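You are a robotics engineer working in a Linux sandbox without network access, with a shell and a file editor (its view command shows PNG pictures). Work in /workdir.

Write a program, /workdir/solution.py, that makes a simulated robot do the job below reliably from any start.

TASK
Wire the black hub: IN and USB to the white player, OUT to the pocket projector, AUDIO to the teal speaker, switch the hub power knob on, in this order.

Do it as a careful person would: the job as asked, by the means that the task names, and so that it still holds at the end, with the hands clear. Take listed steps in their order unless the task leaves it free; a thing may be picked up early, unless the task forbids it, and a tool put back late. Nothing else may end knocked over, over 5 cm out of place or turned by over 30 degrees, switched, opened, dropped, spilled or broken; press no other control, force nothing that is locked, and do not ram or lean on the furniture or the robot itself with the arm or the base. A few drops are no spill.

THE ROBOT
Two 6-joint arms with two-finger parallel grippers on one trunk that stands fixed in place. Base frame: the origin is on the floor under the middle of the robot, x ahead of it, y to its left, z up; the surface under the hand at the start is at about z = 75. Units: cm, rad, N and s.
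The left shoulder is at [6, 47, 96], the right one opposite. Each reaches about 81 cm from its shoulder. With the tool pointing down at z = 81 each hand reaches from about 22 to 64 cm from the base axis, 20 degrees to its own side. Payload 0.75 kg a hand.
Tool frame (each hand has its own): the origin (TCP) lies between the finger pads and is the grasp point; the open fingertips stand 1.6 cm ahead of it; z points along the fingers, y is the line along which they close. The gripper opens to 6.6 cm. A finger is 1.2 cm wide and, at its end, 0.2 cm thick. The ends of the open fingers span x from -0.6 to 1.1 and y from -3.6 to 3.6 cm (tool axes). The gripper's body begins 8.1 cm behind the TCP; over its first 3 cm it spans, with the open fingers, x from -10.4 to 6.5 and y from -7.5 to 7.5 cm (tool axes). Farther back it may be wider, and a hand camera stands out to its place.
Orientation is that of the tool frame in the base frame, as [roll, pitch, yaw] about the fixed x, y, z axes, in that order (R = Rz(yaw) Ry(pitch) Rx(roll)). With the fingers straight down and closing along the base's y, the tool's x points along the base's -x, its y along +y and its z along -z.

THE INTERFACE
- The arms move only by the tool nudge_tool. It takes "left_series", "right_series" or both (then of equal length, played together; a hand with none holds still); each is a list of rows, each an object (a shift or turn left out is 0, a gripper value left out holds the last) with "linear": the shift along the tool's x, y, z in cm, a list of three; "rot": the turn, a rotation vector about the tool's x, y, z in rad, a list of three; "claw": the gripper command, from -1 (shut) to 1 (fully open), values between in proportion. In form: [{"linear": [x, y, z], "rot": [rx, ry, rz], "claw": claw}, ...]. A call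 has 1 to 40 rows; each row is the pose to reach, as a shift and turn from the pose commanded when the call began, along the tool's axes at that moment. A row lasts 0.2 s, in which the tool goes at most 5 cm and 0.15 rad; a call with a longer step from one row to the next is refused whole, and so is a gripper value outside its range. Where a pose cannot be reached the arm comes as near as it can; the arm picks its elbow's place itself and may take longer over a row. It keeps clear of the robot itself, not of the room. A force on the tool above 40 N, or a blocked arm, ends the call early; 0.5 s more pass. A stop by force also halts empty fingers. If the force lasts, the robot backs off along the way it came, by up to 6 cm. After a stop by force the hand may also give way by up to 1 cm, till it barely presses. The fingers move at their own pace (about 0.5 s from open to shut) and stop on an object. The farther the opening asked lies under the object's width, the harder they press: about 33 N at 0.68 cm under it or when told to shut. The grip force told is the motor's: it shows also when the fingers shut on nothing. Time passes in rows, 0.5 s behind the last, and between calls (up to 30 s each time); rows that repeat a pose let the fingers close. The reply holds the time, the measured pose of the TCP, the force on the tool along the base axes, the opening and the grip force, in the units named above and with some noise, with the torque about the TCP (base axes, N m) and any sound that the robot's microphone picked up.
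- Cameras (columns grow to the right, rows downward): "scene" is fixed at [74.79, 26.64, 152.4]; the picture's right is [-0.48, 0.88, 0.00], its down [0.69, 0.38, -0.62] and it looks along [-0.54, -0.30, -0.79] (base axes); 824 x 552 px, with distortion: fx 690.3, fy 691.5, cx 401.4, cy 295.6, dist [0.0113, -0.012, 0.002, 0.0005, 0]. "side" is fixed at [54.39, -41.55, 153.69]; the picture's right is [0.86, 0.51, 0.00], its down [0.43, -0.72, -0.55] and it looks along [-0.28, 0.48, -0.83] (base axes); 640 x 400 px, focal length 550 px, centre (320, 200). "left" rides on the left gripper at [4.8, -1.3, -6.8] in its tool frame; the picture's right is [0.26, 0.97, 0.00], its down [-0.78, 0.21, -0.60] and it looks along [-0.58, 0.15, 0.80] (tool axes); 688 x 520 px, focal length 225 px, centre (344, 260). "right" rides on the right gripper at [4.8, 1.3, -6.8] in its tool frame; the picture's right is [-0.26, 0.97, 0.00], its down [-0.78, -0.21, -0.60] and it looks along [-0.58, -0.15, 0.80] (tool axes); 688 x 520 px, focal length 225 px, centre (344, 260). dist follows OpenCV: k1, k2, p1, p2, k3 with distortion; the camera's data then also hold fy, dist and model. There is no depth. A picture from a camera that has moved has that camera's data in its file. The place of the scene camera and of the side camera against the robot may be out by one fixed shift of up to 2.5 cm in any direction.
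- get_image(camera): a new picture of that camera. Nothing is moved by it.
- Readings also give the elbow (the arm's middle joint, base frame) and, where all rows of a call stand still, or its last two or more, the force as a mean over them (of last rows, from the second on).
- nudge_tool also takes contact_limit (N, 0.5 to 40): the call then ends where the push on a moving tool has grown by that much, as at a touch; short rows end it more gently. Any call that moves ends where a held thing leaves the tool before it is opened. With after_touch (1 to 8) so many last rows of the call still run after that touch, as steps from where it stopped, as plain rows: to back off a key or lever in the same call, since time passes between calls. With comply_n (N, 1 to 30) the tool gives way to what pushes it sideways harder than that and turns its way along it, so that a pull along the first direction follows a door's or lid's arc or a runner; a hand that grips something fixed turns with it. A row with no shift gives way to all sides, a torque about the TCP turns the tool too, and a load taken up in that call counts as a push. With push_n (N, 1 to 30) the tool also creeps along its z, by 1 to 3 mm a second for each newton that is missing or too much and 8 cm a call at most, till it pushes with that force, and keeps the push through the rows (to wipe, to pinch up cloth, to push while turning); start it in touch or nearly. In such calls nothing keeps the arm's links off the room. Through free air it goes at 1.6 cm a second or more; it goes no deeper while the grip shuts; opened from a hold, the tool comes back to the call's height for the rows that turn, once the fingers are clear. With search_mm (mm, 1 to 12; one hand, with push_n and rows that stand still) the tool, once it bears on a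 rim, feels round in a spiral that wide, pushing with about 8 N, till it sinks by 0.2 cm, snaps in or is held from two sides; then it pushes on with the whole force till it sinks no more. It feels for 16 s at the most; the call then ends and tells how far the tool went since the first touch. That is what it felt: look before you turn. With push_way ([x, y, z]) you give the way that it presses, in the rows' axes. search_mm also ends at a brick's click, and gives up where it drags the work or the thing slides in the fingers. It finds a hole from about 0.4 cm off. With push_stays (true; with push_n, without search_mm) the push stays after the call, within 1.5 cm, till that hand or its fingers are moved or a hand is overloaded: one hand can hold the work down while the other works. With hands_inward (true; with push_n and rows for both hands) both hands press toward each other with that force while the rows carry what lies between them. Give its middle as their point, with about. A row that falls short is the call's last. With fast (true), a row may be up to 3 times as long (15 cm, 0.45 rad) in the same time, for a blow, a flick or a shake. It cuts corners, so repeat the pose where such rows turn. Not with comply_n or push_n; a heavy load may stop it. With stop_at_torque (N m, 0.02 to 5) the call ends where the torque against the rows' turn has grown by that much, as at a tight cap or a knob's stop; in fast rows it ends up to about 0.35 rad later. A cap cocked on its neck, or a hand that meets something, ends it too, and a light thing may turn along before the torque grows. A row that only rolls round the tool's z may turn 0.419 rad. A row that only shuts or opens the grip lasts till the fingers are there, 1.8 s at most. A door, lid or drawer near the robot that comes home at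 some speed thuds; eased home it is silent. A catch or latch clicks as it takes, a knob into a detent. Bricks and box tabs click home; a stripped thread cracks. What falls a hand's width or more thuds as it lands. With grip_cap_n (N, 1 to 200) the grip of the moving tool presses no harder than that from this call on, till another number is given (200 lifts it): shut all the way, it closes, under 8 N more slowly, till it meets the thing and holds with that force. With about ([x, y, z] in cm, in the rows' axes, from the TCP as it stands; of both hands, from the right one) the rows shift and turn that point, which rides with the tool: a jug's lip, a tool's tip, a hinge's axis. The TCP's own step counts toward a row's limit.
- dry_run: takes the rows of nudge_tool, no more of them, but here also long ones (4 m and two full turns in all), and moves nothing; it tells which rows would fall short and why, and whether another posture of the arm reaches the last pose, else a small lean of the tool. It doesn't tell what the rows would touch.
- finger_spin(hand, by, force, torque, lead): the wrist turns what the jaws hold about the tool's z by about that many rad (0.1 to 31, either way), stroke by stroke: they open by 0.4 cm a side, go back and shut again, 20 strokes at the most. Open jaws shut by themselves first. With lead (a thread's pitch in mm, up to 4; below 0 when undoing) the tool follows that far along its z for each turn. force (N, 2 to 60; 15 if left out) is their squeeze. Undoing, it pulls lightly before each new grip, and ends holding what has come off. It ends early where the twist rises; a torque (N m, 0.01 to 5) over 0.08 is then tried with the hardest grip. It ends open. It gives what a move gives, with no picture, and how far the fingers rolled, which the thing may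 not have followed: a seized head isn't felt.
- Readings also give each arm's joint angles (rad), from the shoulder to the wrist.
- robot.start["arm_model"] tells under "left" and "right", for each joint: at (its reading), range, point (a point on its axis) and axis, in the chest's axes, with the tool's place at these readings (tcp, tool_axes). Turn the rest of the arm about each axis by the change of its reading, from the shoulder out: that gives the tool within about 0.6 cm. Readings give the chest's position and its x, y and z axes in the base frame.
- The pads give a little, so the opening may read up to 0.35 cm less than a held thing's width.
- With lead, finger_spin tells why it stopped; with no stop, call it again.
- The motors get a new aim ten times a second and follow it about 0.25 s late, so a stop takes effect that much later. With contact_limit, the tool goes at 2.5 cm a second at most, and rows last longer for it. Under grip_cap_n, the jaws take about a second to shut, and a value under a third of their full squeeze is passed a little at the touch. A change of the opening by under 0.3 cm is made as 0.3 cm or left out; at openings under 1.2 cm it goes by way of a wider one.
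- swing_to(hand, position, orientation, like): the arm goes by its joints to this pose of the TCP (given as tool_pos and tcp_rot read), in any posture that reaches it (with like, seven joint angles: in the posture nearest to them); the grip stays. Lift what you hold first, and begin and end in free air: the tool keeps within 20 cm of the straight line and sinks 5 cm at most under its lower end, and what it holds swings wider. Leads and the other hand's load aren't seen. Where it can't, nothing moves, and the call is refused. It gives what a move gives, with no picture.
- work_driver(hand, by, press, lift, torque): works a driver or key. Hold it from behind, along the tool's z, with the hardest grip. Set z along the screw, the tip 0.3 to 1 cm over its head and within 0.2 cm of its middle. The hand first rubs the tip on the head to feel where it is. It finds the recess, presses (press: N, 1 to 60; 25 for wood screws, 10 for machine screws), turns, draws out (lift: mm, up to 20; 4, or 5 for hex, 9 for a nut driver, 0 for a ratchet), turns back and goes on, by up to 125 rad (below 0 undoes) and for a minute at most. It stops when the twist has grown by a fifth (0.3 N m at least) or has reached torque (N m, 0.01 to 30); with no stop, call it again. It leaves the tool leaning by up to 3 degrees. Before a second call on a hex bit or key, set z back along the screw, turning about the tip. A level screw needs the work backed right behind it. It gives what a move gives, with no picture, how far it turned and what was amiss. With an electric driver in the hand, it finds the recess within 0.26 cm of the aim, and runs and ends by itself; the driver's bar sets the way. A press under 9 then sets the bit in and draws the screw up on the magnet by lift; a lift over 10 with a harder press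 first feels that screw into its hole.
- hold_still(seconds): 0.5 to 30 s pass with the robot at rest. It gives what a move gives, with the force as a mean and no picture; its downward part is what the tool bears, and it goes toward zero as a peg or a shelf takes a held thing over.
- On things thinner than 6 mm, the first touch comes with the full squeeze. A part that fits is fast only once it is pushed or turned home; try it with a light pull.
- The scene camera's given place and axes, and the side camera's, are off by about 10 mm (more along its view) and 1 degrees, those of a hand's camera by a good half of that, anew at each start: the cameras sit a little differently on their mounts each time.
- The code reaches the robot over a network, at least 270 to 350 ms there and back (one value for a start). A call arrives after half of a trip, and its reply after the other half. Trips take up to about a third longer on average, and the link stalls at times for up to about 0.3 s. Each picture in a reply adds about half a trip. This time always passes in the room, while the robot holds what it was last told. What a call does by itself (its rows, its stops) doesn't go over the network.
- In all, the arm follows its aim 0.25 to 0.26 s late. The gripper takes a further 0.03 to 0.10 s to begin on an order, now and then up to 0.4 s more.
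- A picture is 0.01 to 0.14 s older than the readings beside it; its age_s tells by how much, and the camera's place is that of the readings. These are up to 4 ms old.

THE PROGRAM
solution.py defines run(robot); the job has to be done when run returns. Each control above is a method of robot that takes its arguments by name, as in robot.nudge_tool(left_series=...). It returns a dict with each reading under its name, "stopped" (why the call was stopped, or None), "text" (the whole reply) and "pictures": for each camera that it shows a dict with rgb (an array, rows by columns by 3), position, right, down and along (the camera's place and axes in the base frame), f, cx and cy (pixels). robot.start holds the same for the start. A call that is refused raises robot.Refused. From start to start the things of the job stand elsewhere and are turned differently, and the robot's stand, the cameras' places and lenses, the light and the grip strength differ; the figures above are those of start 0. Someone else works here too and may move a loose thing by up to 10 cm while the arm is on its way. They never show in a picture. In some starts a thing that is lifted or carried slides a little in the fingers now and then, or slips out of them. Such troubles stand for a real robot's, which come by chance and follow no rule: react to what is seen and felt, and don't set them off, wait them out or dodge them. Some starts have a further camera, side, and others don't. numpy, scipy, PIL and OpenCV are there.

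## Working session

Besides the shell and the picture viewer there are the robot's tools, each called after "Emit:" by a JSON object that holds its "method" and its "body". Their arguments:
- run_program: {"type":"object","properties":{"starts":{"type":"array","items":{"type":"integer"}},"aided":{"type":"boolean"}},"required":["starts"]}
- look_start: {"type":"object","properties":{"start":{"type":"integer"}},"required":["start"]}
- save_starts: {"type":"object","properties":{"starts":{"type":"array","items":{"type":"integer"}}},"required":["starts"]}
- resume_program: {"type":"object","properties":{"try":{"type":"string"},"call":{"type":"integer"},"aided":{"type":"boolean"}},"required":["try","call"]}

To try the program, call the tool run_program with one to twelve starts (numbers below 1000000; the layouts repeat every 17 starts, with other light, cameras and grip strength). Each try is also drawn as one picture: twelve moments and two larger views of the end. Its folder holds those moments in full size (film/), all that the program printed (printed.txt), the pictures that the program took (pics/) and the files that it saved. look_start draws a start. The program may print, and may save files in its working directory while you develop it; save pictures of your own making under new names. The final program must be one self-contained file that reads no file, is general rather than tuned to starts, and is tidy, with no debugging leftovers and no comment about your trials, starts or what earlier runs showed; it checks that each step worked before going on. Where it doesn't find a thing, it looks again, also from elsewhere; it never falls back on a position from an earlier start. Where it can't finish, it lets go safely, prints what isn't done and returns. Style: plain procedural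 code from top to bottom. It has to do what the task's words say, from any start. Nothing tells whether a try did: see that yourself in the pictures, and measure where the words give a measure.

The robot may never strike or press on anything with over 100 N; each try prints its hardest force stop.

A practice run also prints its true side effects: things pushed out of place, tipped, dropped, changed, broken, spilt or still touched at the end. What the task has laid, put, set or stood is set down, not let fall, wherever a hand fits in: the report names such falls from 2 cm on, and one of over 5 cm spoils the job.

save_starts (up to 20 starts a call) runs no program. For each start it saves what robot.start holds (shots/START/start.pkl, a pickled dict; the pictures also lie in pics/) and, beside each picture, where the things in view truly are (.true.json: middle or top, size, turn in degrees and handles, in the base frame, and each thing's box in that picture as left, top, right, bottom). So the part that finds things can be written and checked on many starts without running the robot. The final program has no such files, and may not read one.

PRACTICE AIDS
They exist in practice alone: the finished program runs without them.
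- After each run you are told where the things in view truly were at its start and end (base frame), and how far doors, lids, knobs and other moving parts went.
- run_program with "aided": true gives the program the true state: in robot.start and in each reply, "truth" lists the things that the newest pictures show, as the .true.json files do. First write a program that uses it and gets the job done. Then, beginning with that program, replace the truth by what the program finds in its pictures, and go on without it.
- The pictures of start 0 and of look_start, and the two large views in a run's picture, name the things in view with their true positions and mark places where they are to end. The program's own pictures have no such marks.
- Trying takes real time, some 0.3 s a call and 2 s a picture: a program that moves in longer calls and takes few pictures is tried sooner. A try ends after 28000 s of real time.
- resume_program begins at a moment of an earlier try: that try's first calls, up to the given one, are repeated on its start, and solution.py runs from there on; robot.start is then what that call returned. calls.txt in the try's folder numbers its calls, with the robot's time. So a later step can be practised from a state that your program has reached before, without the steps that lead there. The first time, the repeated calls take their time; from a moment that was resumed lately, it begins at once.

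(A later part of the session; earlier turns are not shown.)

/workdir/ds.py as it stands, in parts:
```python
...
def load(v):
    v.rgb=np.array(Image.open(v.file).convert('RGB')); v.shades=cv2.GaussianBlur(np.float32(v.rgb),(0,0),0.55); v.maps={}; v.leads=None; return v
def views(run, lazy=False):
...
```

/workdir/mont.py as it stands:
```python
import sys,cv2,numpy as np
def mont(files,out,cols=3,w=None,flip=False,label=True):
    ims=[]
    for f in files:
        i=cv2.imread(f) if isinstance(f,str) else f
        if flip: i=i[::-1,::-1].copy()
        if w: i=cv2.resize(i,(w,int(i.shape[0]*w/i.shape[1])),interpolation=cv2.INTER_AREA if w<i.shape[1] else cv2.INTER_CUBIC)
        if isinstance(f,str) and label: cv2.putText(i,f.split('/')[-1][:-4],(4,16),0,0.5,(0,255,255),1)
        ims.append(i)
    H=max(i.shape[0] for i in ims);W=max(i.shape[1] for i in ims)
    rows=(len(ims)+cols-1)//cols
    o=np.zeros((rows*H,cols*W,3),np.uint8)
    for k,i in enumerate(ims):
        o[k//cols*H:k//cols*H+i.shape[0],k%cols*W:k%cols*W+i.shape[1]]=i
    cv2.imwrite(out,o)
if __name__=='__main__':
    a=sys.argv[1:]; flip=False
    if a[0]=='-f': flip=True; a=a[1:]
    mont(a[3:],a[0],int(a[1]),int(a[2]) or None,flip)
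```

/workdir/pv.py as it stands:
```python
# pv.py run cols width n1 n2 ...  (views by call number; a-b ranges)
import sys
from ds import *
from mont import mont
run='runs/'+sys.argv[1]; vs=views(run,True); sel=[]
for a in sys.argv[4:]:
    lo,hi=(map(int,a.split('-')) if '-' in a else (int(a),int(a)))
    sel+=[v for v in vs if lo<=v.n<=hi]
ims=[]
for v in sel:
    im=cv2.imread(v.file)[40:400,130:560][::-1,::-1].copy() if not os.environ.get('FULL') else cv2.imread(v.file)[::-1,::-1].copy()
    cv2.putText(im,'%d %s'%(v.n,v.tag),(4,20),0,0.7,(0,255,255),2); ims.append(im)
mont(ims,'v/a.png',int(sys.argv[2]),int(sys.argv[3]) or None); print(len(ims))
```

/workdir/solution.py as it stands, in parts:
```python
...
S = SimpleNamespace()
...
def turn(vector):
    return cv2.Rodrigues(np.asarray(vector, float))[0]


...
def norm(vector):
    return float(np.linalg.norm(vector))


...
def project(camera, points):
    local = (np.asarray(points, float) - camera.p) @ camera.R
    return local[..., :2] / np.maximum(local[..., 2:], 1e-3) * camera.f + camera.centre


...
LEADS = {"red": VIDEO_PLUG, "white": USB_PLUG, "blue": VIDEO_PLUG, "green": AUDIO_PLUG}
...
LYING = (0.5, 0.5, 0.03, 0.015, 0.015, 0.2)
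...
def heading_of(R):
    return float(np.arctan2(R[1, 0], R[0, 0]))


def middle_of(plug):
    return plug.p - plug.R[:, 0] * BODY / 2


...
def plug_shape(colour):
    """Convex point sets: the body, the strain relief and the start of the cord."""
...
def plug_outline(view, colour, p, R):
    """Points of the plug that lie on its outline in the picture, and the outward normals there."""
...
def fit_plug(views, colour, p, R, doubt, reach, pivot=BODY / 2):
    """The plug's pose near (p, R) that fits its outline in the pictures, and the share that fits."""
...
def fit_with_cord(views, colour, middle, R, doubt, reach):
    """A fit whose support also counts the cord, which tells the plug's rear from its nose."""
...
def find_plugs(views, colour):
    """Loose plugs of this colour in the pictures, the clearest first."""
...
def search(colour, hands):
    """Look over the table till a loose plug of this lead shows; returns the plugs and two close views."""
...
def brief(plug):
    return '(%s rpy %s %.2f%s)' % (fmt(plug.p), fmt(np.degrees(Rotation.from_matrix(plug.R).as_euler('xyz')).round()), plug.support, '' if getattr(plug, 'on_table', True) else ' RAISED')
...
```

```bash
cd /workdir; for r in "019_start241 player.USB" "019_start246 hub.USB" "019_start252 player.USB" "015_start103 hub.USB" "017_start235 hub.OUT" "012_start32 hub.OUT"; do set -- $r; echo $1; grep -m1 -B8 -A22 "PLAN [a-z]* $2" runs/$1/notes.txt | grep -E "close|near|down|gripped" | cut -c1-230; done; python3 pv.py 026_start253 4 460 186 188 190 195 207 212 237 239
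```

```text
019_start241
166 275s close white ([-11.49 17.83 1.05] rpy [35 1 87] 0.82 RAISED) ([-20.26 -40.07 0.55] rpy [-0 0 92] 0.21)
168 284s near ([-11.51 17.78 0.86] rpy [37 2 87] 0.61 RAISED) moved [-0.02 -0.05 -0.19] || est-true [0.19 0.04 0.43] yaw 87 tilt 90
173 291s down ([-11.48 18.11 0.78] rpy [42 -1 89] 0.33 RAISED) moved [0.03 0.33 -0.08] || est-true [0.08 0.16 0.25] yaw 87 tilt 90
175 293s gripped 1.61 prior [-0.74 0 1.66] fit [-0.91 0.09 1.71] [-0.09 -1.3 -0.54] 0.75 || est-true [0.2 -0.1 0.15] yaw 87 tilt 90
019_start246
126 219s near ([-17.62 25.86 0.95] rpy [35 -1 96] 0.76 RAISED) moved [-0.04 -0.02 -0.02] || est-true [0.17 0.02 0.42] yaw 97 tilt 90
131 225s down ([-17.67 25.74 0.77] rpy [32 -1 97] 0.45 RAISED) moved [-0.05 -0.13 -0.18] || est-true [0.14 -0.1 0.23] yaw 97 tilt 90
133 227s gripped 1.57 prior [-0.91 0 1.75] fit [-0.79 0.03 1.82] [0.08 1.28 0.54] 0.69 || est-true [0.16 -0.16 0.06] yaw 96 tilt 90
019_start252
192 338s close white ([-8.74 22.98 0.84] rpy [-57 -0 74] 0.89 RAISED)
194 347s near ([-8.77 22.87 0.87] rpy [-54 -0 74] 0.72 RAISED) moved [-0.03 -0.12 0.03] || est-true [0.16 -0.02 0.36] yaw 73 tilt 90
199 354s down ([-8.8 22.84 0.71] rpy [-50 -2 74] 0.52 RAISED) moved [-0.03 -0.02 -0.16] || est-true [0.12 -0.04 0.16] yaw 73 tilt 90
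201 356s gripped 1.59 prior [-0.83 -0 1.83] fit [-0.84 0.05 1.96] [-0.08 2 0.02] 0.62 || est-true [0.24 -0.05 0] yaw 74 tilt 90
015_start103
124 212s near ([-12.95 28.02 0.94] rpy [40 -1 88] 0.66 RAISED) moved [-0.03 -0.05 -0.05] || est-true [0.2 -0.03 0.41] yaw 89 tilt 90
129 218s down ([-12.83 28.19 0.76] rpy [42 1 86] 0.25 RAISED) moved [0.11 0.17 -0.18] || est-true [0.25 0.14 0.3] yaw 89 tilt 90
136 231s close white ([-8.79 27.98 0.6] rpy [0 0 89] 0.90) ([-12.95 28.11 1.05] rpy [35 2 88] 0.85 RAISED)
017_start235
251 422s near ([-9.71 -20.66 0.61] rpy [0 1 -61] 0.93) moved [0.01 -0.03 -0.03] || est-true [0.23 -0.03 0.03] yaw -61 tilt 90
256 428s down ([-9.22 -20.43 0.63] rpy [0 0 -55] 0.13) moved [0.49 0.23 0.02] || est-true [-0.32 -0.29 0.04] yaw -57 tilt 90
263 441s close blue ([-8.02 -19.59 0.61] rpy [-0 0 -52] 1.00) ([-13.18 -21.12 1] rpy [-19 -1 -79] 0.91 RAISED)
012_start32
204 338s near ([-9.02 -28.13 0.56] rpy [1 -0 -98] 1.00) moved [-0 0.1 -0.01] || est-true [0.12 0.1 -0.05] yaw 262 tilt 90
209 345s down ([-9.01 -28.09 0.56] rpy [0 0 -98] 1.00) moved [0.01 0.04 0] || est-true [0.13 0.14 -0.03] yaw 262 tilt 90
211 346s gripped 1.89 prior [-1.05 -0 2.26] fit [-1.04 0.02 2.27] [-0.03 0.29 0.55] 0.87 || est-true [0.17 0.21 -0] yaw 263 tilt 90
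225 374s close blue ([-6.68 -15.08 0.71] rpy [-10 2 -26] 0.84 RAISED) ([-7.52 -20.69 0.54] rpy [-27 1 -66] 0.70 RAISED) ([-9.39 -19.17 4.45] rpy [89 -41 -77] 0.29 RAISED)
8
```

View /workdir/v/a.png

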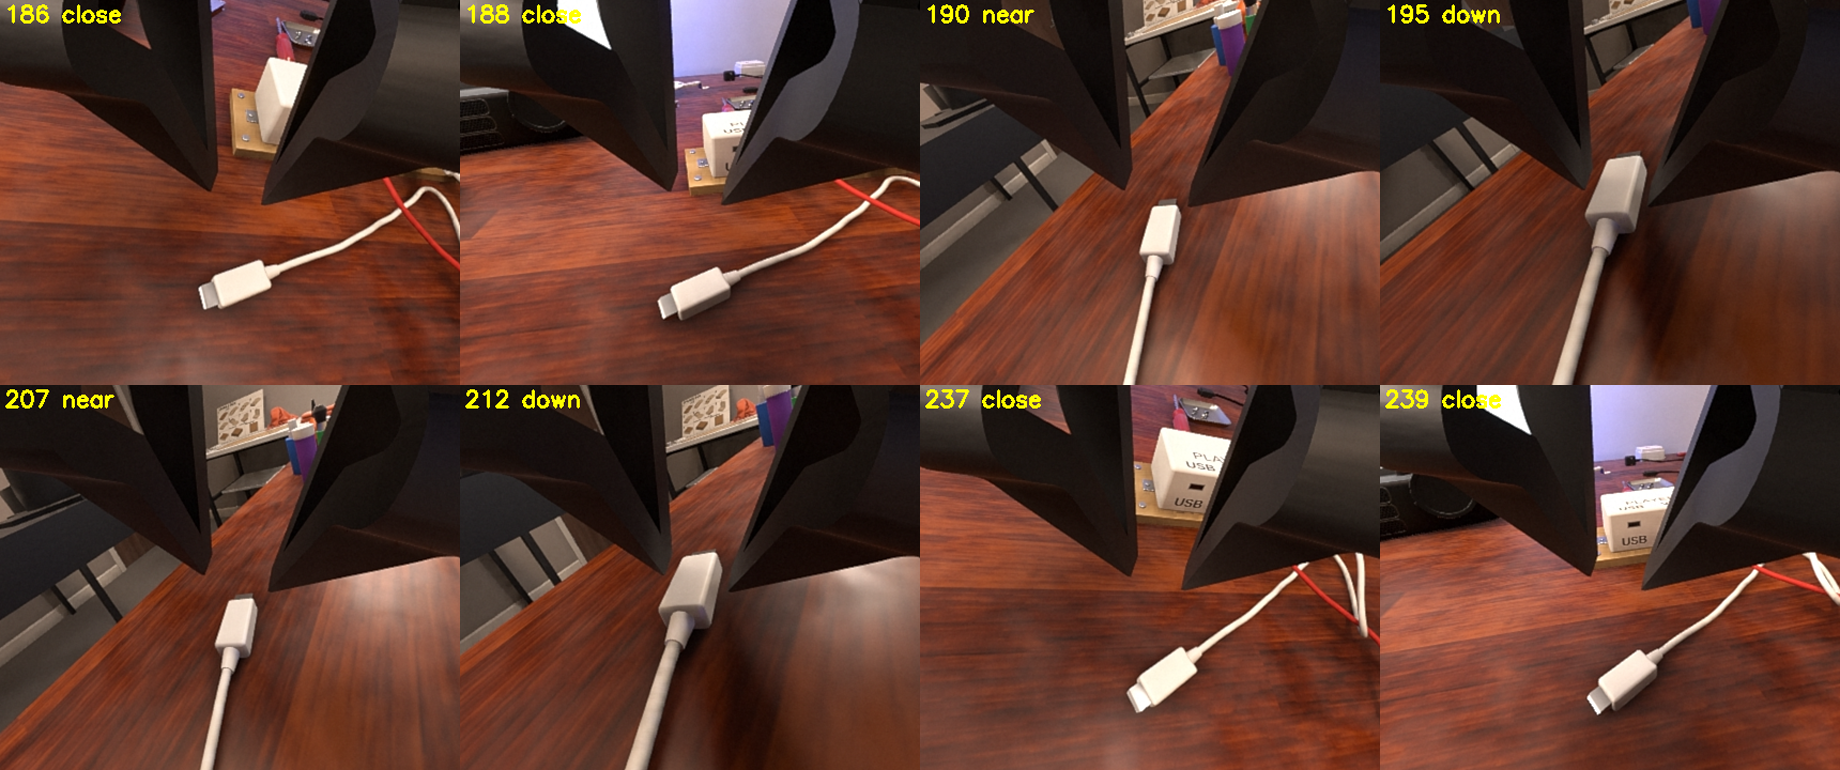

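```bash
cd /workdir; cat ds.py; cat > t28.py <<'E'
import sys
from ds import *
import solution as s
from solution import *
from mont import mont
S.shapes={c:plug_shape(c) for c in LEADS}; S.done=[]
ims=[]
for run,ns,p,h in (('026_start253',(186,188),(-12.08,28.77),108),('019_start241',(164,166),(-11.49,17.83),87),('019_start252',(190,192),(-8.74,22.98),74)):
    vs=[v for v in views('runs/'+run) if v.n in ns]
    for v in vs: v.maps={}
    pl=find_plugs(vs,'white')[0]; print(brief(pl))
    R=turn(np.radians(h)*Z)
    best=None
    for dx in np.arange(-.6,.7,.2):
      for dy in np.arange(-.6,.7,.2):
        f=fit_with_cord(vs,'white',np.r_[p[0]+dx,p[1]+dy,0.55]-R[:,0]*1.7,R,LYING,4)
        if best is None or f.support>best.support: best=f
    print('  flat',brief(best))
    for v in vs:
        c=project(v,middle_of(pl)[None])[0].astype(int); im=cv2.imread(v.file)
        for f,col in ((pl,(255,0,255)),(best,(0,255,0))):
            z=cv2.resize(im[c[1]-35:c[1]+35,c[0]-50:c[0]+50],None,fx=5,fy=5,interpolation=cv2.INTER_CUBIC)
            pts,_=plug_outline(v,'white',f.p,f.R)
            for q in project(v,pts): cv2.circle(z,tuple(((q-c+(50,35)+0.5)*5).astype(int).tolist()),1,col,-1)
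            ims.append(z)
mont(ims,'v/a.png',4,None)
E
python3 t28.py
```

```text
import pickle, glob, numpy as np, cv2, sys, os
from PIL import Image
def load_src(*files):
    g={}; g['note']=lambda *a:None; g['keep']=lambda v:None
    exec(''.join(open('/workdir/src/'+f).read() for f in files), g); return g
from types import SimpleNamespace as NS
np.set_printoptions(precision=2,suppress=True,linewidth=200)
def load(v):
    v.rgb=np.array(Image.open(v.file).convert('RGB')); v.shades=cv2.GaussianBlur(np.float32(v.rgb),(0,0),0.55); v.maps={}; v.leads=None; return v
def views(run, lazy=False):
    d=pickle.load(open(run+'/dev.pkl','rb'))
    files=[f for f in sorted(glob.glob(run+'/pics/*.png'), key=lambda f:int(os.path.basename(f).split('_')[0])) if f.endswith(('left.png','right.png')) and not os.path.basename(f).startswith('000')]
    files=files[-len(d['views']):]
    tr=d['start'].get('truth'); knob=[u for u in tr if 'knob' in u['name']][0]['centre'] if tr else None
    out=[]
    for v,f in zip(d['views'],files):
        v=NS(**v); v.file=f; v.run=run; assert v.hand in f, (v.hand,f)
        if not lazy: load(v)
        v.plugs=[(t['name'].split()[0],np.array(t['centre'])-[knob[0]-5.2,knob[1],75],np.radians(t['yaw']+90),t.get('tilt')) for t in (v.truth or []) if t['name'].endswith('plug') and t['name'].split()[0] in('red','white','blue','green')]
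        out.append(v)
    return out
([-12.08 28.77 0.99] rpy [36 1 108] 0.88 RAISED)
  flat ([-12.06 28.75 0.54] rpy [-0 0 108] 0.83)
([-11.49 17.83 1.05] rpy [35 1 87] 0.82 RAISED)
  flat ([-11.49 17.79 0.59] rpy [0 0 87] 0.81)
([-8.74 22.98 0.84] rpy [-57 -0 74] 0.89 RAISED)
  flat ([-8.63 22.96 0.59] rpy [0 0 73] 0.57)
```

View /workdir/v/a.png

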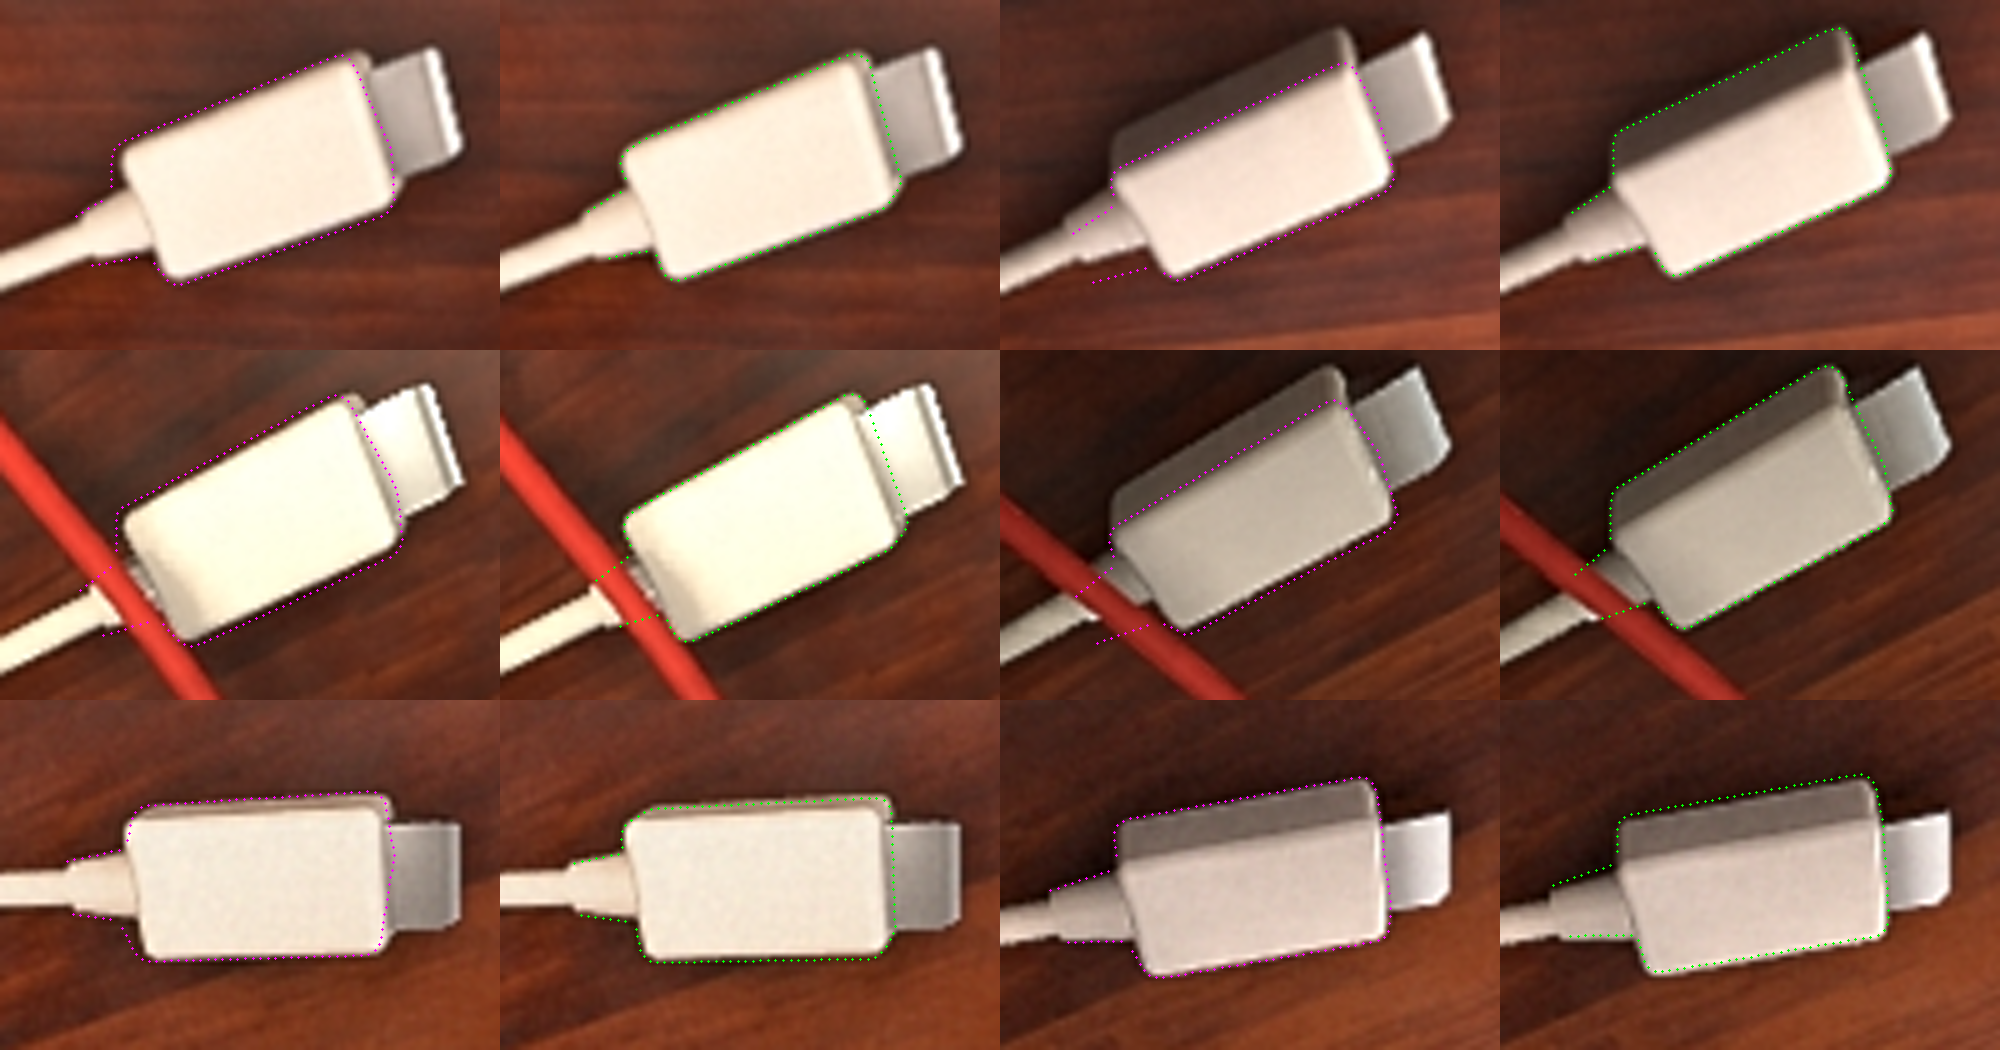

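```bash
cd /workdir; cat > t29.py <<'E'
import sys,re
from ds import *
from solution import *
from scipy.spatial.transform import Rotation
S.shapes={c:plug_shape(c) for c in LEADS}; S.done=[]
for d in sorted(glob.glob('runs/01[2579]_start*')+glob.glob('runs/02[4-7]_start*')):
    try: L=open(d+'/notes.txt').read().split('\n')
    except: continue
    vs=None;k=0
    for i,l in enumerate(L):
        m=re.search(r'^(\d+) .*PLAN (\w+) .*\(\[(\S+) (\S+) (\S+)\] rpy \[(\S+) (\S+) (\S+)\] (\S+) RAISED',l)
        if not m: continue
        k+=1
        if k>4: break
        vs=vs or views(d,True); n=int(m[1]); col=m[2]
        p=np.array([float(m[j]) for j in (3,4,5)]); R=Rotation.from_euler('xyz',[float(m[j]) for j in (6,7,8)],degrees=True).as_matrix()
        near=[v for v in vs if v.tag=='near' and n<v.n<n+6]
        if not near: continue
        v=load(near[0]); close=[load(u) for u in vs if u.tag=='close' and u.n<=n][-2:]
        a=fit_plug([v],col,p,R,(0.35,0.35,0.12,0.1,0.08,0.12),8)
        R0=turn(heading_of(R)*Z); p0=np.r_[p[:2],LEADS[col].height/2]
        b=fit_plug([v],col,p0,R0,(0.35, 0.35, 0.04, 0.02, 0.025, 0.12),8)
        c=fit_plug(close,col,p0,R0,LYING,3)
        tz=[t[1][2] for t in v.plugs if t[0]==col and norm(t[1]-middle_of(a))<2]
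        print(d[5:],n,col,'z %.2f rp %s %s'%(p[2],m[6],m[7]),m[9],'near raised %.2f flat %.2f'%(a.support,b.support),'| close flat %.2f'%c.support,'true z',np.round(tz,2), 'FLAT' if b.support>a.support-0.03 else '')
E
python3 t29.py; python3 - <<'E'
import pickle,glob,re
for d in glob.glob('runs/019_start*')+['runs/025_start253']:
    L=open(d+'/notes.txt').read().split('\n'); calls=None
    for l in L:
        if 'SHOVE' in l:
            calls=calls or pickle.load(open(d+'/dev.pkl','rb'))['calls']; off=228 if '025' in d else 0
            n=int(l.split()[0])-off
            print(d,l[:40],[(c[2]['left_opening'],c[2]['right_opening']) for c in calls[n+5:n+11]])
E
```

```text
012_start20 134 white z 0.60 rp 1 1 0.92 near raised 0.84 flat 0.75 | close flat 0.89 true z [0.5] 
012_start22 159 white z 0.79 rp 0 0 0.90 near raised 0.81 flat 0.73 | close flat 0.70 true z [0.5] 
012_start22 928 green z 0.64 rp 1 12 0.99 near raised 0.84 flat 0.65 | close flat 0.65 true z [0.9] 
012_start22 1005 green z 0.62 rp -2 8 0.99 near raised 0.97 flat 0.87 | close flat 0.68 true z [0.8] 
012_start22 1062 green z 0.61 rp 3 14 0.99 near raised 0.96 flat 0.78 | close flat 0.65 true z [0.9] 
012_start26 157 white z 1.30 rp -89 -5 0.97 near raised 0.89 flat 0.24 | close flat 0.22 true z [1.] 
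012_start26 343 green z 0.93 rp -22 -1 0.81 near raised 1.00 flat 1.00 | close flat 0.65 true z [0.6] FLAT
012_start26 395 green z 1.00 rp -10 -3 0.87 near raised 1.00 flat 1.00 | close flat 0.66 true z [0.6] FLAT
012_start32 225 blue z 0.54 rp -27 1 0.70 near raised 0.71 flat 1.00 | close flat 0.55 true z [0.6] FLAT
012_start32 280 blue z 0.54 rp -0 6 0.85 near raised 0.98 flat 0.95 | close flat 0.78 true z [0.8] 
012_start32 372 green z 0.96 rp -18 -5 0.82 near raised 1.00 flat 1.00 | close flat 0.75 true z [0.6] FLAT
015_start103 122 white z 0.99 rp 36 2 0.83 near raised 0.66 flat 0.75 | close flat 0.74 true z [0.5] FLAT
015_start103 219 blue z 1.37 rp 2 -14 0.90 near raised 1.00 flat 1.00 | close flat 0.88 true z [0.6] FLAT
015_start103 274 blue z 1.40 rp 5 -13 0.90 near raised 1.00 flat 1.00 | close flat 0.89 true z [0.6] FLAT
015_start106 109 red z 0.58 rp -3 1 0.92 near raised 0.86 flat 0.87 | close flat 0.92 true z [0.6] FLAT
015_start106 275 blue z 0.61 rp 2 -2 0.92 near raised 1.00 flat 1.00 | close flat 0.91 true z [0.6] FLAT
015_start108 163 white z 0.59 rp -1 -0 0.92 near raised 0.81 flat 0.75 | close flat 0.91 true z [0.5] 
015_start108 219 blue z 1.22 rp 4 -15 0.93 near raised 1.00 flat 1.00 | close flat 0.90 true z [0.6] FLAT
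015_start109 203 blue z 1.17 rp 3 -13 0.88 near raised 1.00 flat 1.00 | close flat 0.87 true z [0.6] FLAT
015_start109 244 blue z 1.31 rp 5 -14 0.93 near raised 0.99 flat 1.00 | close flat 0.90 true z [0.6] FLAT
015_start109 329 green z 1.49 rp 3 -6 0.94 near raised 0.99 flat 1.00 | close flat 0.92 true z [0.6] FLAT
015_start110 176 white z 0.65 rp -1 0 0.93 near raised 0.77 flat 0.68 | close flat 0.93 true z [0.5] 
015_start110 259 blue z 0.69 rp 2 -1 0.92 near raised 1.00 flat 1.00 | close flat 0.91 true z [0.6] FLAT
015_start112 165 white z 0.71 rp 1 0 0.93 near raised 0.75 flat 0.77 | close flat 0.93 true z [0.5] FLAT
015_start113 217 blue z 0.38 rp 2 1 0.79 near raised 1.00 flat 1.00 | close flat 0.63 true z [0.6] FLAT
015_start113 259 blue z 0.44 rp 1 1 0.91 near raised 1.00 flat 1.00 | close flat 0.83 true z [0.6] FLAT
015_start113 344 green z 1.47 rp 4 -12 0.84 near raised 0.75 flat 1.00 | close flat 0.78 true z [0.6] FLAT
015_start114 81 red z 0.73 rp -1 -1 0.92 near raised 0.96 flat 0.97 | close flat 0.85 true z [0.6] FLAT
015_start114 346 green z 1.20 rp -2 -3 0.94 near raised 1.00 flat 1.00 | close flat 0.60 true z [0.6] FLAT
015_start115 197 white z 0.65 rp 0 -1 0.93 near raised 0.83 flat 0.89 | close flat 0.92 true z [0.5] FLAT
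015_start115 393 green z 1.29 rp 4 -11 0.94 near raised 1.00 flat 1.00 | close flat 0.92 true z [0.6] FLAT
017_start221 126 white z 0.63 rp -0 0 0.92 near raised 0.81 flat 0.73 | close flat 0.92 true z [0.5] 
017_start221 253 blue z 1.43 rp 7 -13 0.89 near raised 1.00 flat 1.00 | close flat 0.74 true z [0.6] FLAT
017_start221 340 green z 0.81 rp -3 -1 0.96 near raised 1.00 flat 1.00 | close flat 0.96 true z [0.6] FLAT
017_start224 189 white z 0.71 rp 0 1 0.99 near raised 0.79 flat 0.77 | close flat 0.98 true z [0.6] FLAT
017_start225 40 red z 0.47 rp -6 1 0.94 near raised 1.00 flat 1.00 | close flat 0.87 true z [0.6] FLAT
017_start225 279 blue z 0.74 rp 0 -1 0.92 near raised 1.00 flat 1.00 | close flat 0.91 true z [0.6] FLAT
017_start226 82 red z 0.87 rp 0 -0 0.98 near raised 0.43 flat 0.42 | close flat 0.72 true z [0.6] FLAT
017_start226 166 white z 0.76 rp 0 -0 0.93 near raised 0.79 flat 0.72 | close flat 0.93 true z [0.5] 
017_start226 265 blue z 0.70 rp -1 0 0.85 near raised 0.91 flat 0.91 | close flat 0.85 true z [0.6] FLAT
017_start226 308 green z 1.16 rp -6 -10 0.94 near raised 1.00 flat 1.00 | close flat 0.93 true z [0.6] FLAT
017_start229 83 red z 0.65 rp -1 -0 0.97 near raised 0.99 flat 0.99 | close flat 0.93 true z [0.6] FLAT
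017_start229 251 blue z 1.00 rp 89 -0 0.93 near raised 1.00 flat 0.35 | close flat 0.34 true z [1.] 
017_start230 256 blue z 1.17 rp 2 -12 0.94 near raised 1.00 flat 1.00 | close flat 0.91 true z [0.6] FLAT
017_start231 44 red z 0.68 rp -7 -1 0.91 near raised 1.00 flat 0.99 | close flat 0.89 true z [0.6] FLAT
017_start231 173 white z 0.71 rp 0 0 0.93 near raised 0.73 flat 0.66 | close flat 0.93 true z [0.5] 
017_start231 258 blue z 0.65 rp -3 1 0.92 near raised 1.00 flat 1.00 | close flat 0.92 true z [0.6] FLAT
017_start233 40 red z 0.59 rp -7 -0 0.88 near raised 0.99 flat 0.99 | close flat 0.87 true z [0.6] FLAT
017_start235 182 white z 0.80 rp 0 0 0.96 near raised 0.73 flat 0.68 | close flat 0.76 true z [0.5] 
017_start235 263 blue z 1.00 rp -19 -1 0.91 near raised 1.00 flat 0.74 | close flat 0.66 true z [0.9] 
019_start238 251 blue z 1.45 rp 6 -13 0.84 near raised 1.00 flat 1.00 | close flat 0.57 true z [0.6] FLAT
019_start240 167 white z 0.74 rp 0 0 0.97 near raised 0.82 flat 0.90 | close flat 0.97 true z [0.5] FLAT
019_start241 166 white z 1.05 rp 35 1 0.82 near raised 0.62 flat 0.68 | close flat 0.81 true z [0.5] FLAT
019_start242 288 blue z 0.77 rp 0 -3 0.92 near raised 1.00 flat 1.00 | close flat 0.92 true z [0.6] FLAT
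019_start243 82 red z 1.14 rp -89 1 0.92 near raised 0.88 flat 0.31 | close flat 0.37 true z [1.] 
019_start243 105 red z 0.65 rp 0 13 1.00 near raised 1.00 flat 0.74 | close flat 0.76 true z [0.9] 
019_start243 303 blue z 0.61 rp -1 -1 0.93 near raised 1.00 flat 1.00 | close flat 0.93 true z [0.6] FLAT
019_start243 390 green z 0.35 rp -8 2 0.88 near raised 1.00 flat 1.00 | close flat 0.84 true z [0.6] FLAT
019_start245 252 blue z 1.29 rp 5 -14 0.93 near raised 0.97 flat 1.00 | close flat 0.91 true z [0.6] FLAT
019_start245 339 green z 1.42 rp 3 -11 0.97 near raised 0.77 flat 1.00 | close flat 0.93 true z [0.6] FLAT
019_start246 82 red z 0.70 rp -2 -0 0.94 near raised 1.00 flat 1.00 | close flat 0.93 true z [0.6] FLAT
019_start246 124 white z 0.98 rp 35 1 0.85 near raised 0.76 flat 0.86 | close flat 0.70 true z [0.5] FLAT
019_start246 251 blue z 0.68 rp 1 -2 0.91 near raised 1.00 flat 1.00 | close flat 0.91 true z [0.6] FLAT
019_start247 128 white z 1.01 rp 90 1 0.92 near raised 0.93 flat 0.46 | close flat 0.21 true z [0.9] 
019_start247 151 white z 1.00 rp -89 -2 0.97 near raised 0.91 flat 0.45 | close flat 0.55 true z [0.9] 
019_start247 174 white z 0.88 rp -90 0 0.94 near raised 0.85 flat 0.33 | close flat 0.59 true z [0.8] 
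019_start247 197 white z 0.84 rp -89 -1 0.96 near raised 0.94 flat 0.47 | close flat 0.22 true z [0.8] 
019_start249 137 white z 0.52 rp 2 -0 0.87 near raised 0.76 flat 0.76 | close flat 0.84 true z [0.5] FLAT
019_start249 179 white z 0.46 rp -0 -0 0.89 near raised 0.80 flat 0.80 | close flat 0.88 true z [0.5] FLAT
019_start252 192 white z 0.84 rp -57 -0 0.89 near raised 0.72 flat 0.78 | close flat 0.54 true z [0.5] FLAT
019_start253 165 white z 0.92 rp -89 -0 0.97 near raised 0.76 flat 0.30 | close flat 0.22 true z [0.8] 
019_start253 188 white z 1.04 rp -88 0 0.95 near raised 0.85 flat 0.26 | close flat 0.24 true z [0.8] 
019_start253 211 white z 0.93 rp -88 1 0.97 near raised 0.94 flat 0.42 | close flat 0.61 true z [0.8] 
019_start253 234 white z 1.02 rp -93 -0 0.98 near raised 0.87 flat 0.31 | close flat 0.22 true z [0.9] 
019_start254 123 white z 0.60 rp -1 0 0.93 near raised 0.78 flat 0.89 | close flat 0.93 true z [0.5] FLAT
019_start254 337 green z 1.31 rp -10 -10 0.95 near raised 1.00 flat 1.00 | close flat 0.94 true z [0.6] FLAT
024_start247 128 white z 0.90 rp -90 1 0.91 near raised 0.84 flat 0.25 | close flat 0.51 true z [] 
024_start247 151 white z 0.91 rp -29 -0 0.94 near raised 0.95 flat 0.81 | close flat 0.82 true z [] 
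024_start247 193 white z 0.63 rp -1 0 0.92 near raised 0.80 flat 0.81 | close flat 0.92 true z [] FLAT
025_start253 234 white z 0.94 rp -89 -1 0.99 near raised 0.92 flat 0.44 | close flat 0.62 true z [] 
025_start253 257 white z 0.95 rp -94 -0 0.99 near raised 0.85 flat 0.34 | close flat 0.27 true z [] 
025_start253 280 white z 1.02 rp 62 -0 0.97 near raised 0.99 flat 0.63 | close flat 0.34 true z [] 
025_start253 303 white z 1.01 rp 64 2 0.97 near raised 0.98 flat 0.65 | close flat 0.31 true z [] 
026_start253 165 white z 0.88 rp -89 -0 0.96 near raised 0.78 flat 0.35 | close flat 0.22 true z [] 
026_start253 188 white z 0.99 rp 36 1 0.88 near raised 0.78 flat 0.98 | close flat 0.83 true z [] FLAT
026_start253 205 white z 0.99 rp 36 1 0.88 near raised 0.75 flat 0.98 | close flat 0.82 true z [] FLAT
026_start253 222 white z 0.95 rp 36 1 0.89 near raised 0.75 flat 0.98 | close flat 0.75 true z [] FLAT
027_start247 262 white z 1.00 rp 96 38 1.00 near raised 1.00 flat 0.51 | close flat 0.19 true z [] 
027_start247 285 white z 0.87 rp 102 23 1.00 near raised 1.00 flat 0.41 | close flat 0.29 true z [] 
027_start247 308 white z 0.90 rp 89 24 1.00 near raised 1.00 flat 0.43 | close flat 0.17 true z [] 
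027_start247 331 white z 0.90 rp 91 18 0.96 near raised 1.00 flat 0.64 | close flat 0.18 true z [] 
runs/019_start240 418 650s SHOVE speaker AUDIO 0.14 {'hand [(1.98, 0.61), (1.98, 0.61), (1.98, 0.58), (1.98, 0.58), (1.98, 0.61), (1.98, 0.61)]
runs/019_start238 381 622s SHOVE hub IN 0.18 {'hand': 'lef [(2.27, 2.18), (0.54, 2.18), (0.54, 2.18), (0.54, 2.18), (0.54, 2.18), (0.54, 2.18)]
runs/019_start243 483 799s SHOVE speaker AUDIO 0.18 {'hand [(1.99, 0.62), (1.99, 0.62), (1.99, 0.62), (1.99, 0.62), (1.99, 0.62), (1.99, 0.66)]
runs/025_start253 527 920s SHOVE player USB 0.40 {'hand':  [(0.62, 2.01), (0.62, 2.01), (0.62, 2.01), (0.62, 2.01), (0.62, 2.01), (0.63, 2.01)]
```

```bash
cd /workdir; ls; wc -l src/*.py; cat mk.sh fin.py ed.py nn.sh odd.sh rep.sh
```

```text
D.pkl
M.pkl
M2.pkl
__pycache__
am.py
ba.py
base.py
ds.py
ed.py
fin.py
final_v1.py
geo.py
init_e.pkl
keep_v1.py
kin.py
mk.sh
mk2.py
mont.py
nn.sh
odd.sh
pics
pv.py
rep.sh
runs
shots
show.py
solution.py
src
src_bak_019
start0
t10.py
t11.py
t12.py
t13.py
t14.py
t15.py
t16.py
t17.py
t18.py
t19.py
t2.py
t20.py
t21.py
t22.py
t23.py
t24.py
t25.py
t26.py
t27.py
t28.py
t29.py
t3.py
t4.py
t5.py
t6.py
t7.py
t8.py
t9.py
t_stiff.py
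tab.py
tags.py
v
vis.py
   69 src/a_head.py
  249 src/b_arm.py
  228 src/c_board.py
   40 src/d_survey.py
   85 src/dev.py
  246 src/e_plugs.py
  607 src/f_job.py
   24 src/x0.py
   64 src/x1.py
   35 src/x2.py
   18 src/x3.py
   34 src/x4.py
   25 src/x5.py
   12 src/x6.py
   34 src/x7.py
   34 src/x7a.py
    3 src/x8.py
 1807 total
#!/bin/bash
cd /workdir/src; cat a_head.py b_arm.py c_board.py d_survey.py e_plugs.py f_job.py $X dev.py > ../solution.py
if [ -n "$1" ]; then echo "RESUME = '$(ls /workdir/runs/$1)'" >> ../solution.py; fi
if [ -n "$2" ]; then echo "UPTO = $2" >> ../solution.py; fi
python3 -m py_compile ../solution.py
"""Build the clean solution.py from src/."""
import re, ast, builtins
text = ''.join(open('/workdir/src/%s.py' % n).read() for n in ('a_head', 'b_arm', 'c_board', 'd_survey', 'e_plugs', 'f_job'))
text = text.replace('''    if seen is not None:
        note("off", seen.p - p, np.degrees(turn_of(seen.R @ R.T)))
''', '')
text = text.replace('''maps={}, leads=None,
                           hand=hand, q=arm.q, opening=arm.opening)''', 'maps={}, leads=None)')
lines = [l for l in text.split('\n') if not l.strip().startswith(('note(', 'truth_note(', 'mark(', 'keep(', 'DEV.', 'view.true')) and not l.rstrip().endswith('# dev')]
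text = re.sub(r'\n{4,}', '\n\n\n', '\n'.join(lines)).rstrip() + '\n'
tree = ast.parse(text)
open('/workdir/solution.py', 'w').write(text)
# unused and undefined names
top = set()
for n in tree.body:
    if isinstance(n, (ast.FunctionDef, ast.ClassDef)): top.add(n.name)
    elif isinstance(n, (ast.Import, ast.ImportFrom)): top |= {(a.asname or a.name) for a in n.names}
    elif isinstance(n, ast.Assign): top |= {x.id for t in n.targets for x in ast.walk(t) if isinstance(x, ast.Name)}
loads = {x.id for x in ast.walk(tree) if isinstance(x, ast.Name) and isinstance(x.ctx, ast.Load)}
print('unused top', top - loads - {'run'})
for f in [n for n in tree.body if isinstance(n, ast.FunctionDef)]:
    st = {x.id for x in ast.walk(f) if isinstance(x, ast.Name) and isinstance(x.ctx, ast.Store)} | {a.arg for x in ast.walk(f) if isinstance(x, ast.arguments) for a in x.args} | {x.name for x in ast.walk(f) if isinstance(x, ast.ExceptHandler) and x.name}
    ld = {x.id for x in ast.walk(f) if isinstance(x, ast.Name) and isinstance(x.ctx, ast.Load)}
    if st - ld - {'_'}: print(f.name, 'unused', st - ld - {'_'})
    if ld - st - top - set(dir(builtins)): print(f.name, 'UNDEFINED', ld - st - top - set(dir(builtins)))
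stores = {x.attr for x in ast.walk(tree) if isinstance(x, ast.Attribute) and isinstance(x.ctx, ast.Store)} | {k.arg for x in ast.walk(tree) if isinstance(x, ast.Call) and getattr(x.func, 'id', '') == 'SimpleNamespace' for k in x.keywords if k.arg}
print('unread fields', stores - {x.attr for x in ast.walk(tree) if isinstance(x, ast.Attribute) and isinstance(x.ctx, ast.Load)})
print(len(text.split('\n')), 'lines; longest', max(map(len, text.split('\n'))))
def sub(path, a, b):
    path = '/workdir/src/' + path
    s = open(path).read(); assert s.count(a) == 1, (path, a, s.count(a)); open(path, 'w').write(s.replace(a, b))
#!/bin/bash
grep -E "PLAN|PUTDOWN|gripped|PINCH|MISS|RESULT|STOPPED|SHOVE|TROUBLE|Error|SLID|thud" runs/$1/notes.txt | cut -c1-${2:-150}
#!/bin/bash
# odd.sh RUNPREFIX: only the irregular events
for d in runs/$1_start*; do echo "== ${d#runs/} $(tail -1 $d/notes.txt | cut -d' ' -f1-2) rim:$(grep -c 'NO 9 ' $d/notes.txt) searches:$(grep -c ' search ' $d/notes.txt) slid:$(grep -c SLID $d/notes.txt)"; grep -E "RELAY|RESULT.* NO ([1-3][0-9]|[36]) |MISS|PUTDOWN|STOPPED|SHOVE|PINCH|TROUBLE|Error|thud|out of reach" $d/notes.txt | sed -E 's/np.float64//g; s/\{.hand.*//' | cut -c1-${2:-120}; done
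#!/bin/bash
# rep.sh RUNPREFIX
for d in runs/$1_start*; do echo "== $d $(tail -1 $d/notes.txt | cut -d' ' -f1-2)"; grep -E "PLAN|RESULT|MISS|PUTDOWN|STOP|SHOVE|PINCH|TROUBLE|Error|thud|knob " $d/notes.txt | sed -E 's/np.float64//g' | cut -c1-${2:-150}; done
```

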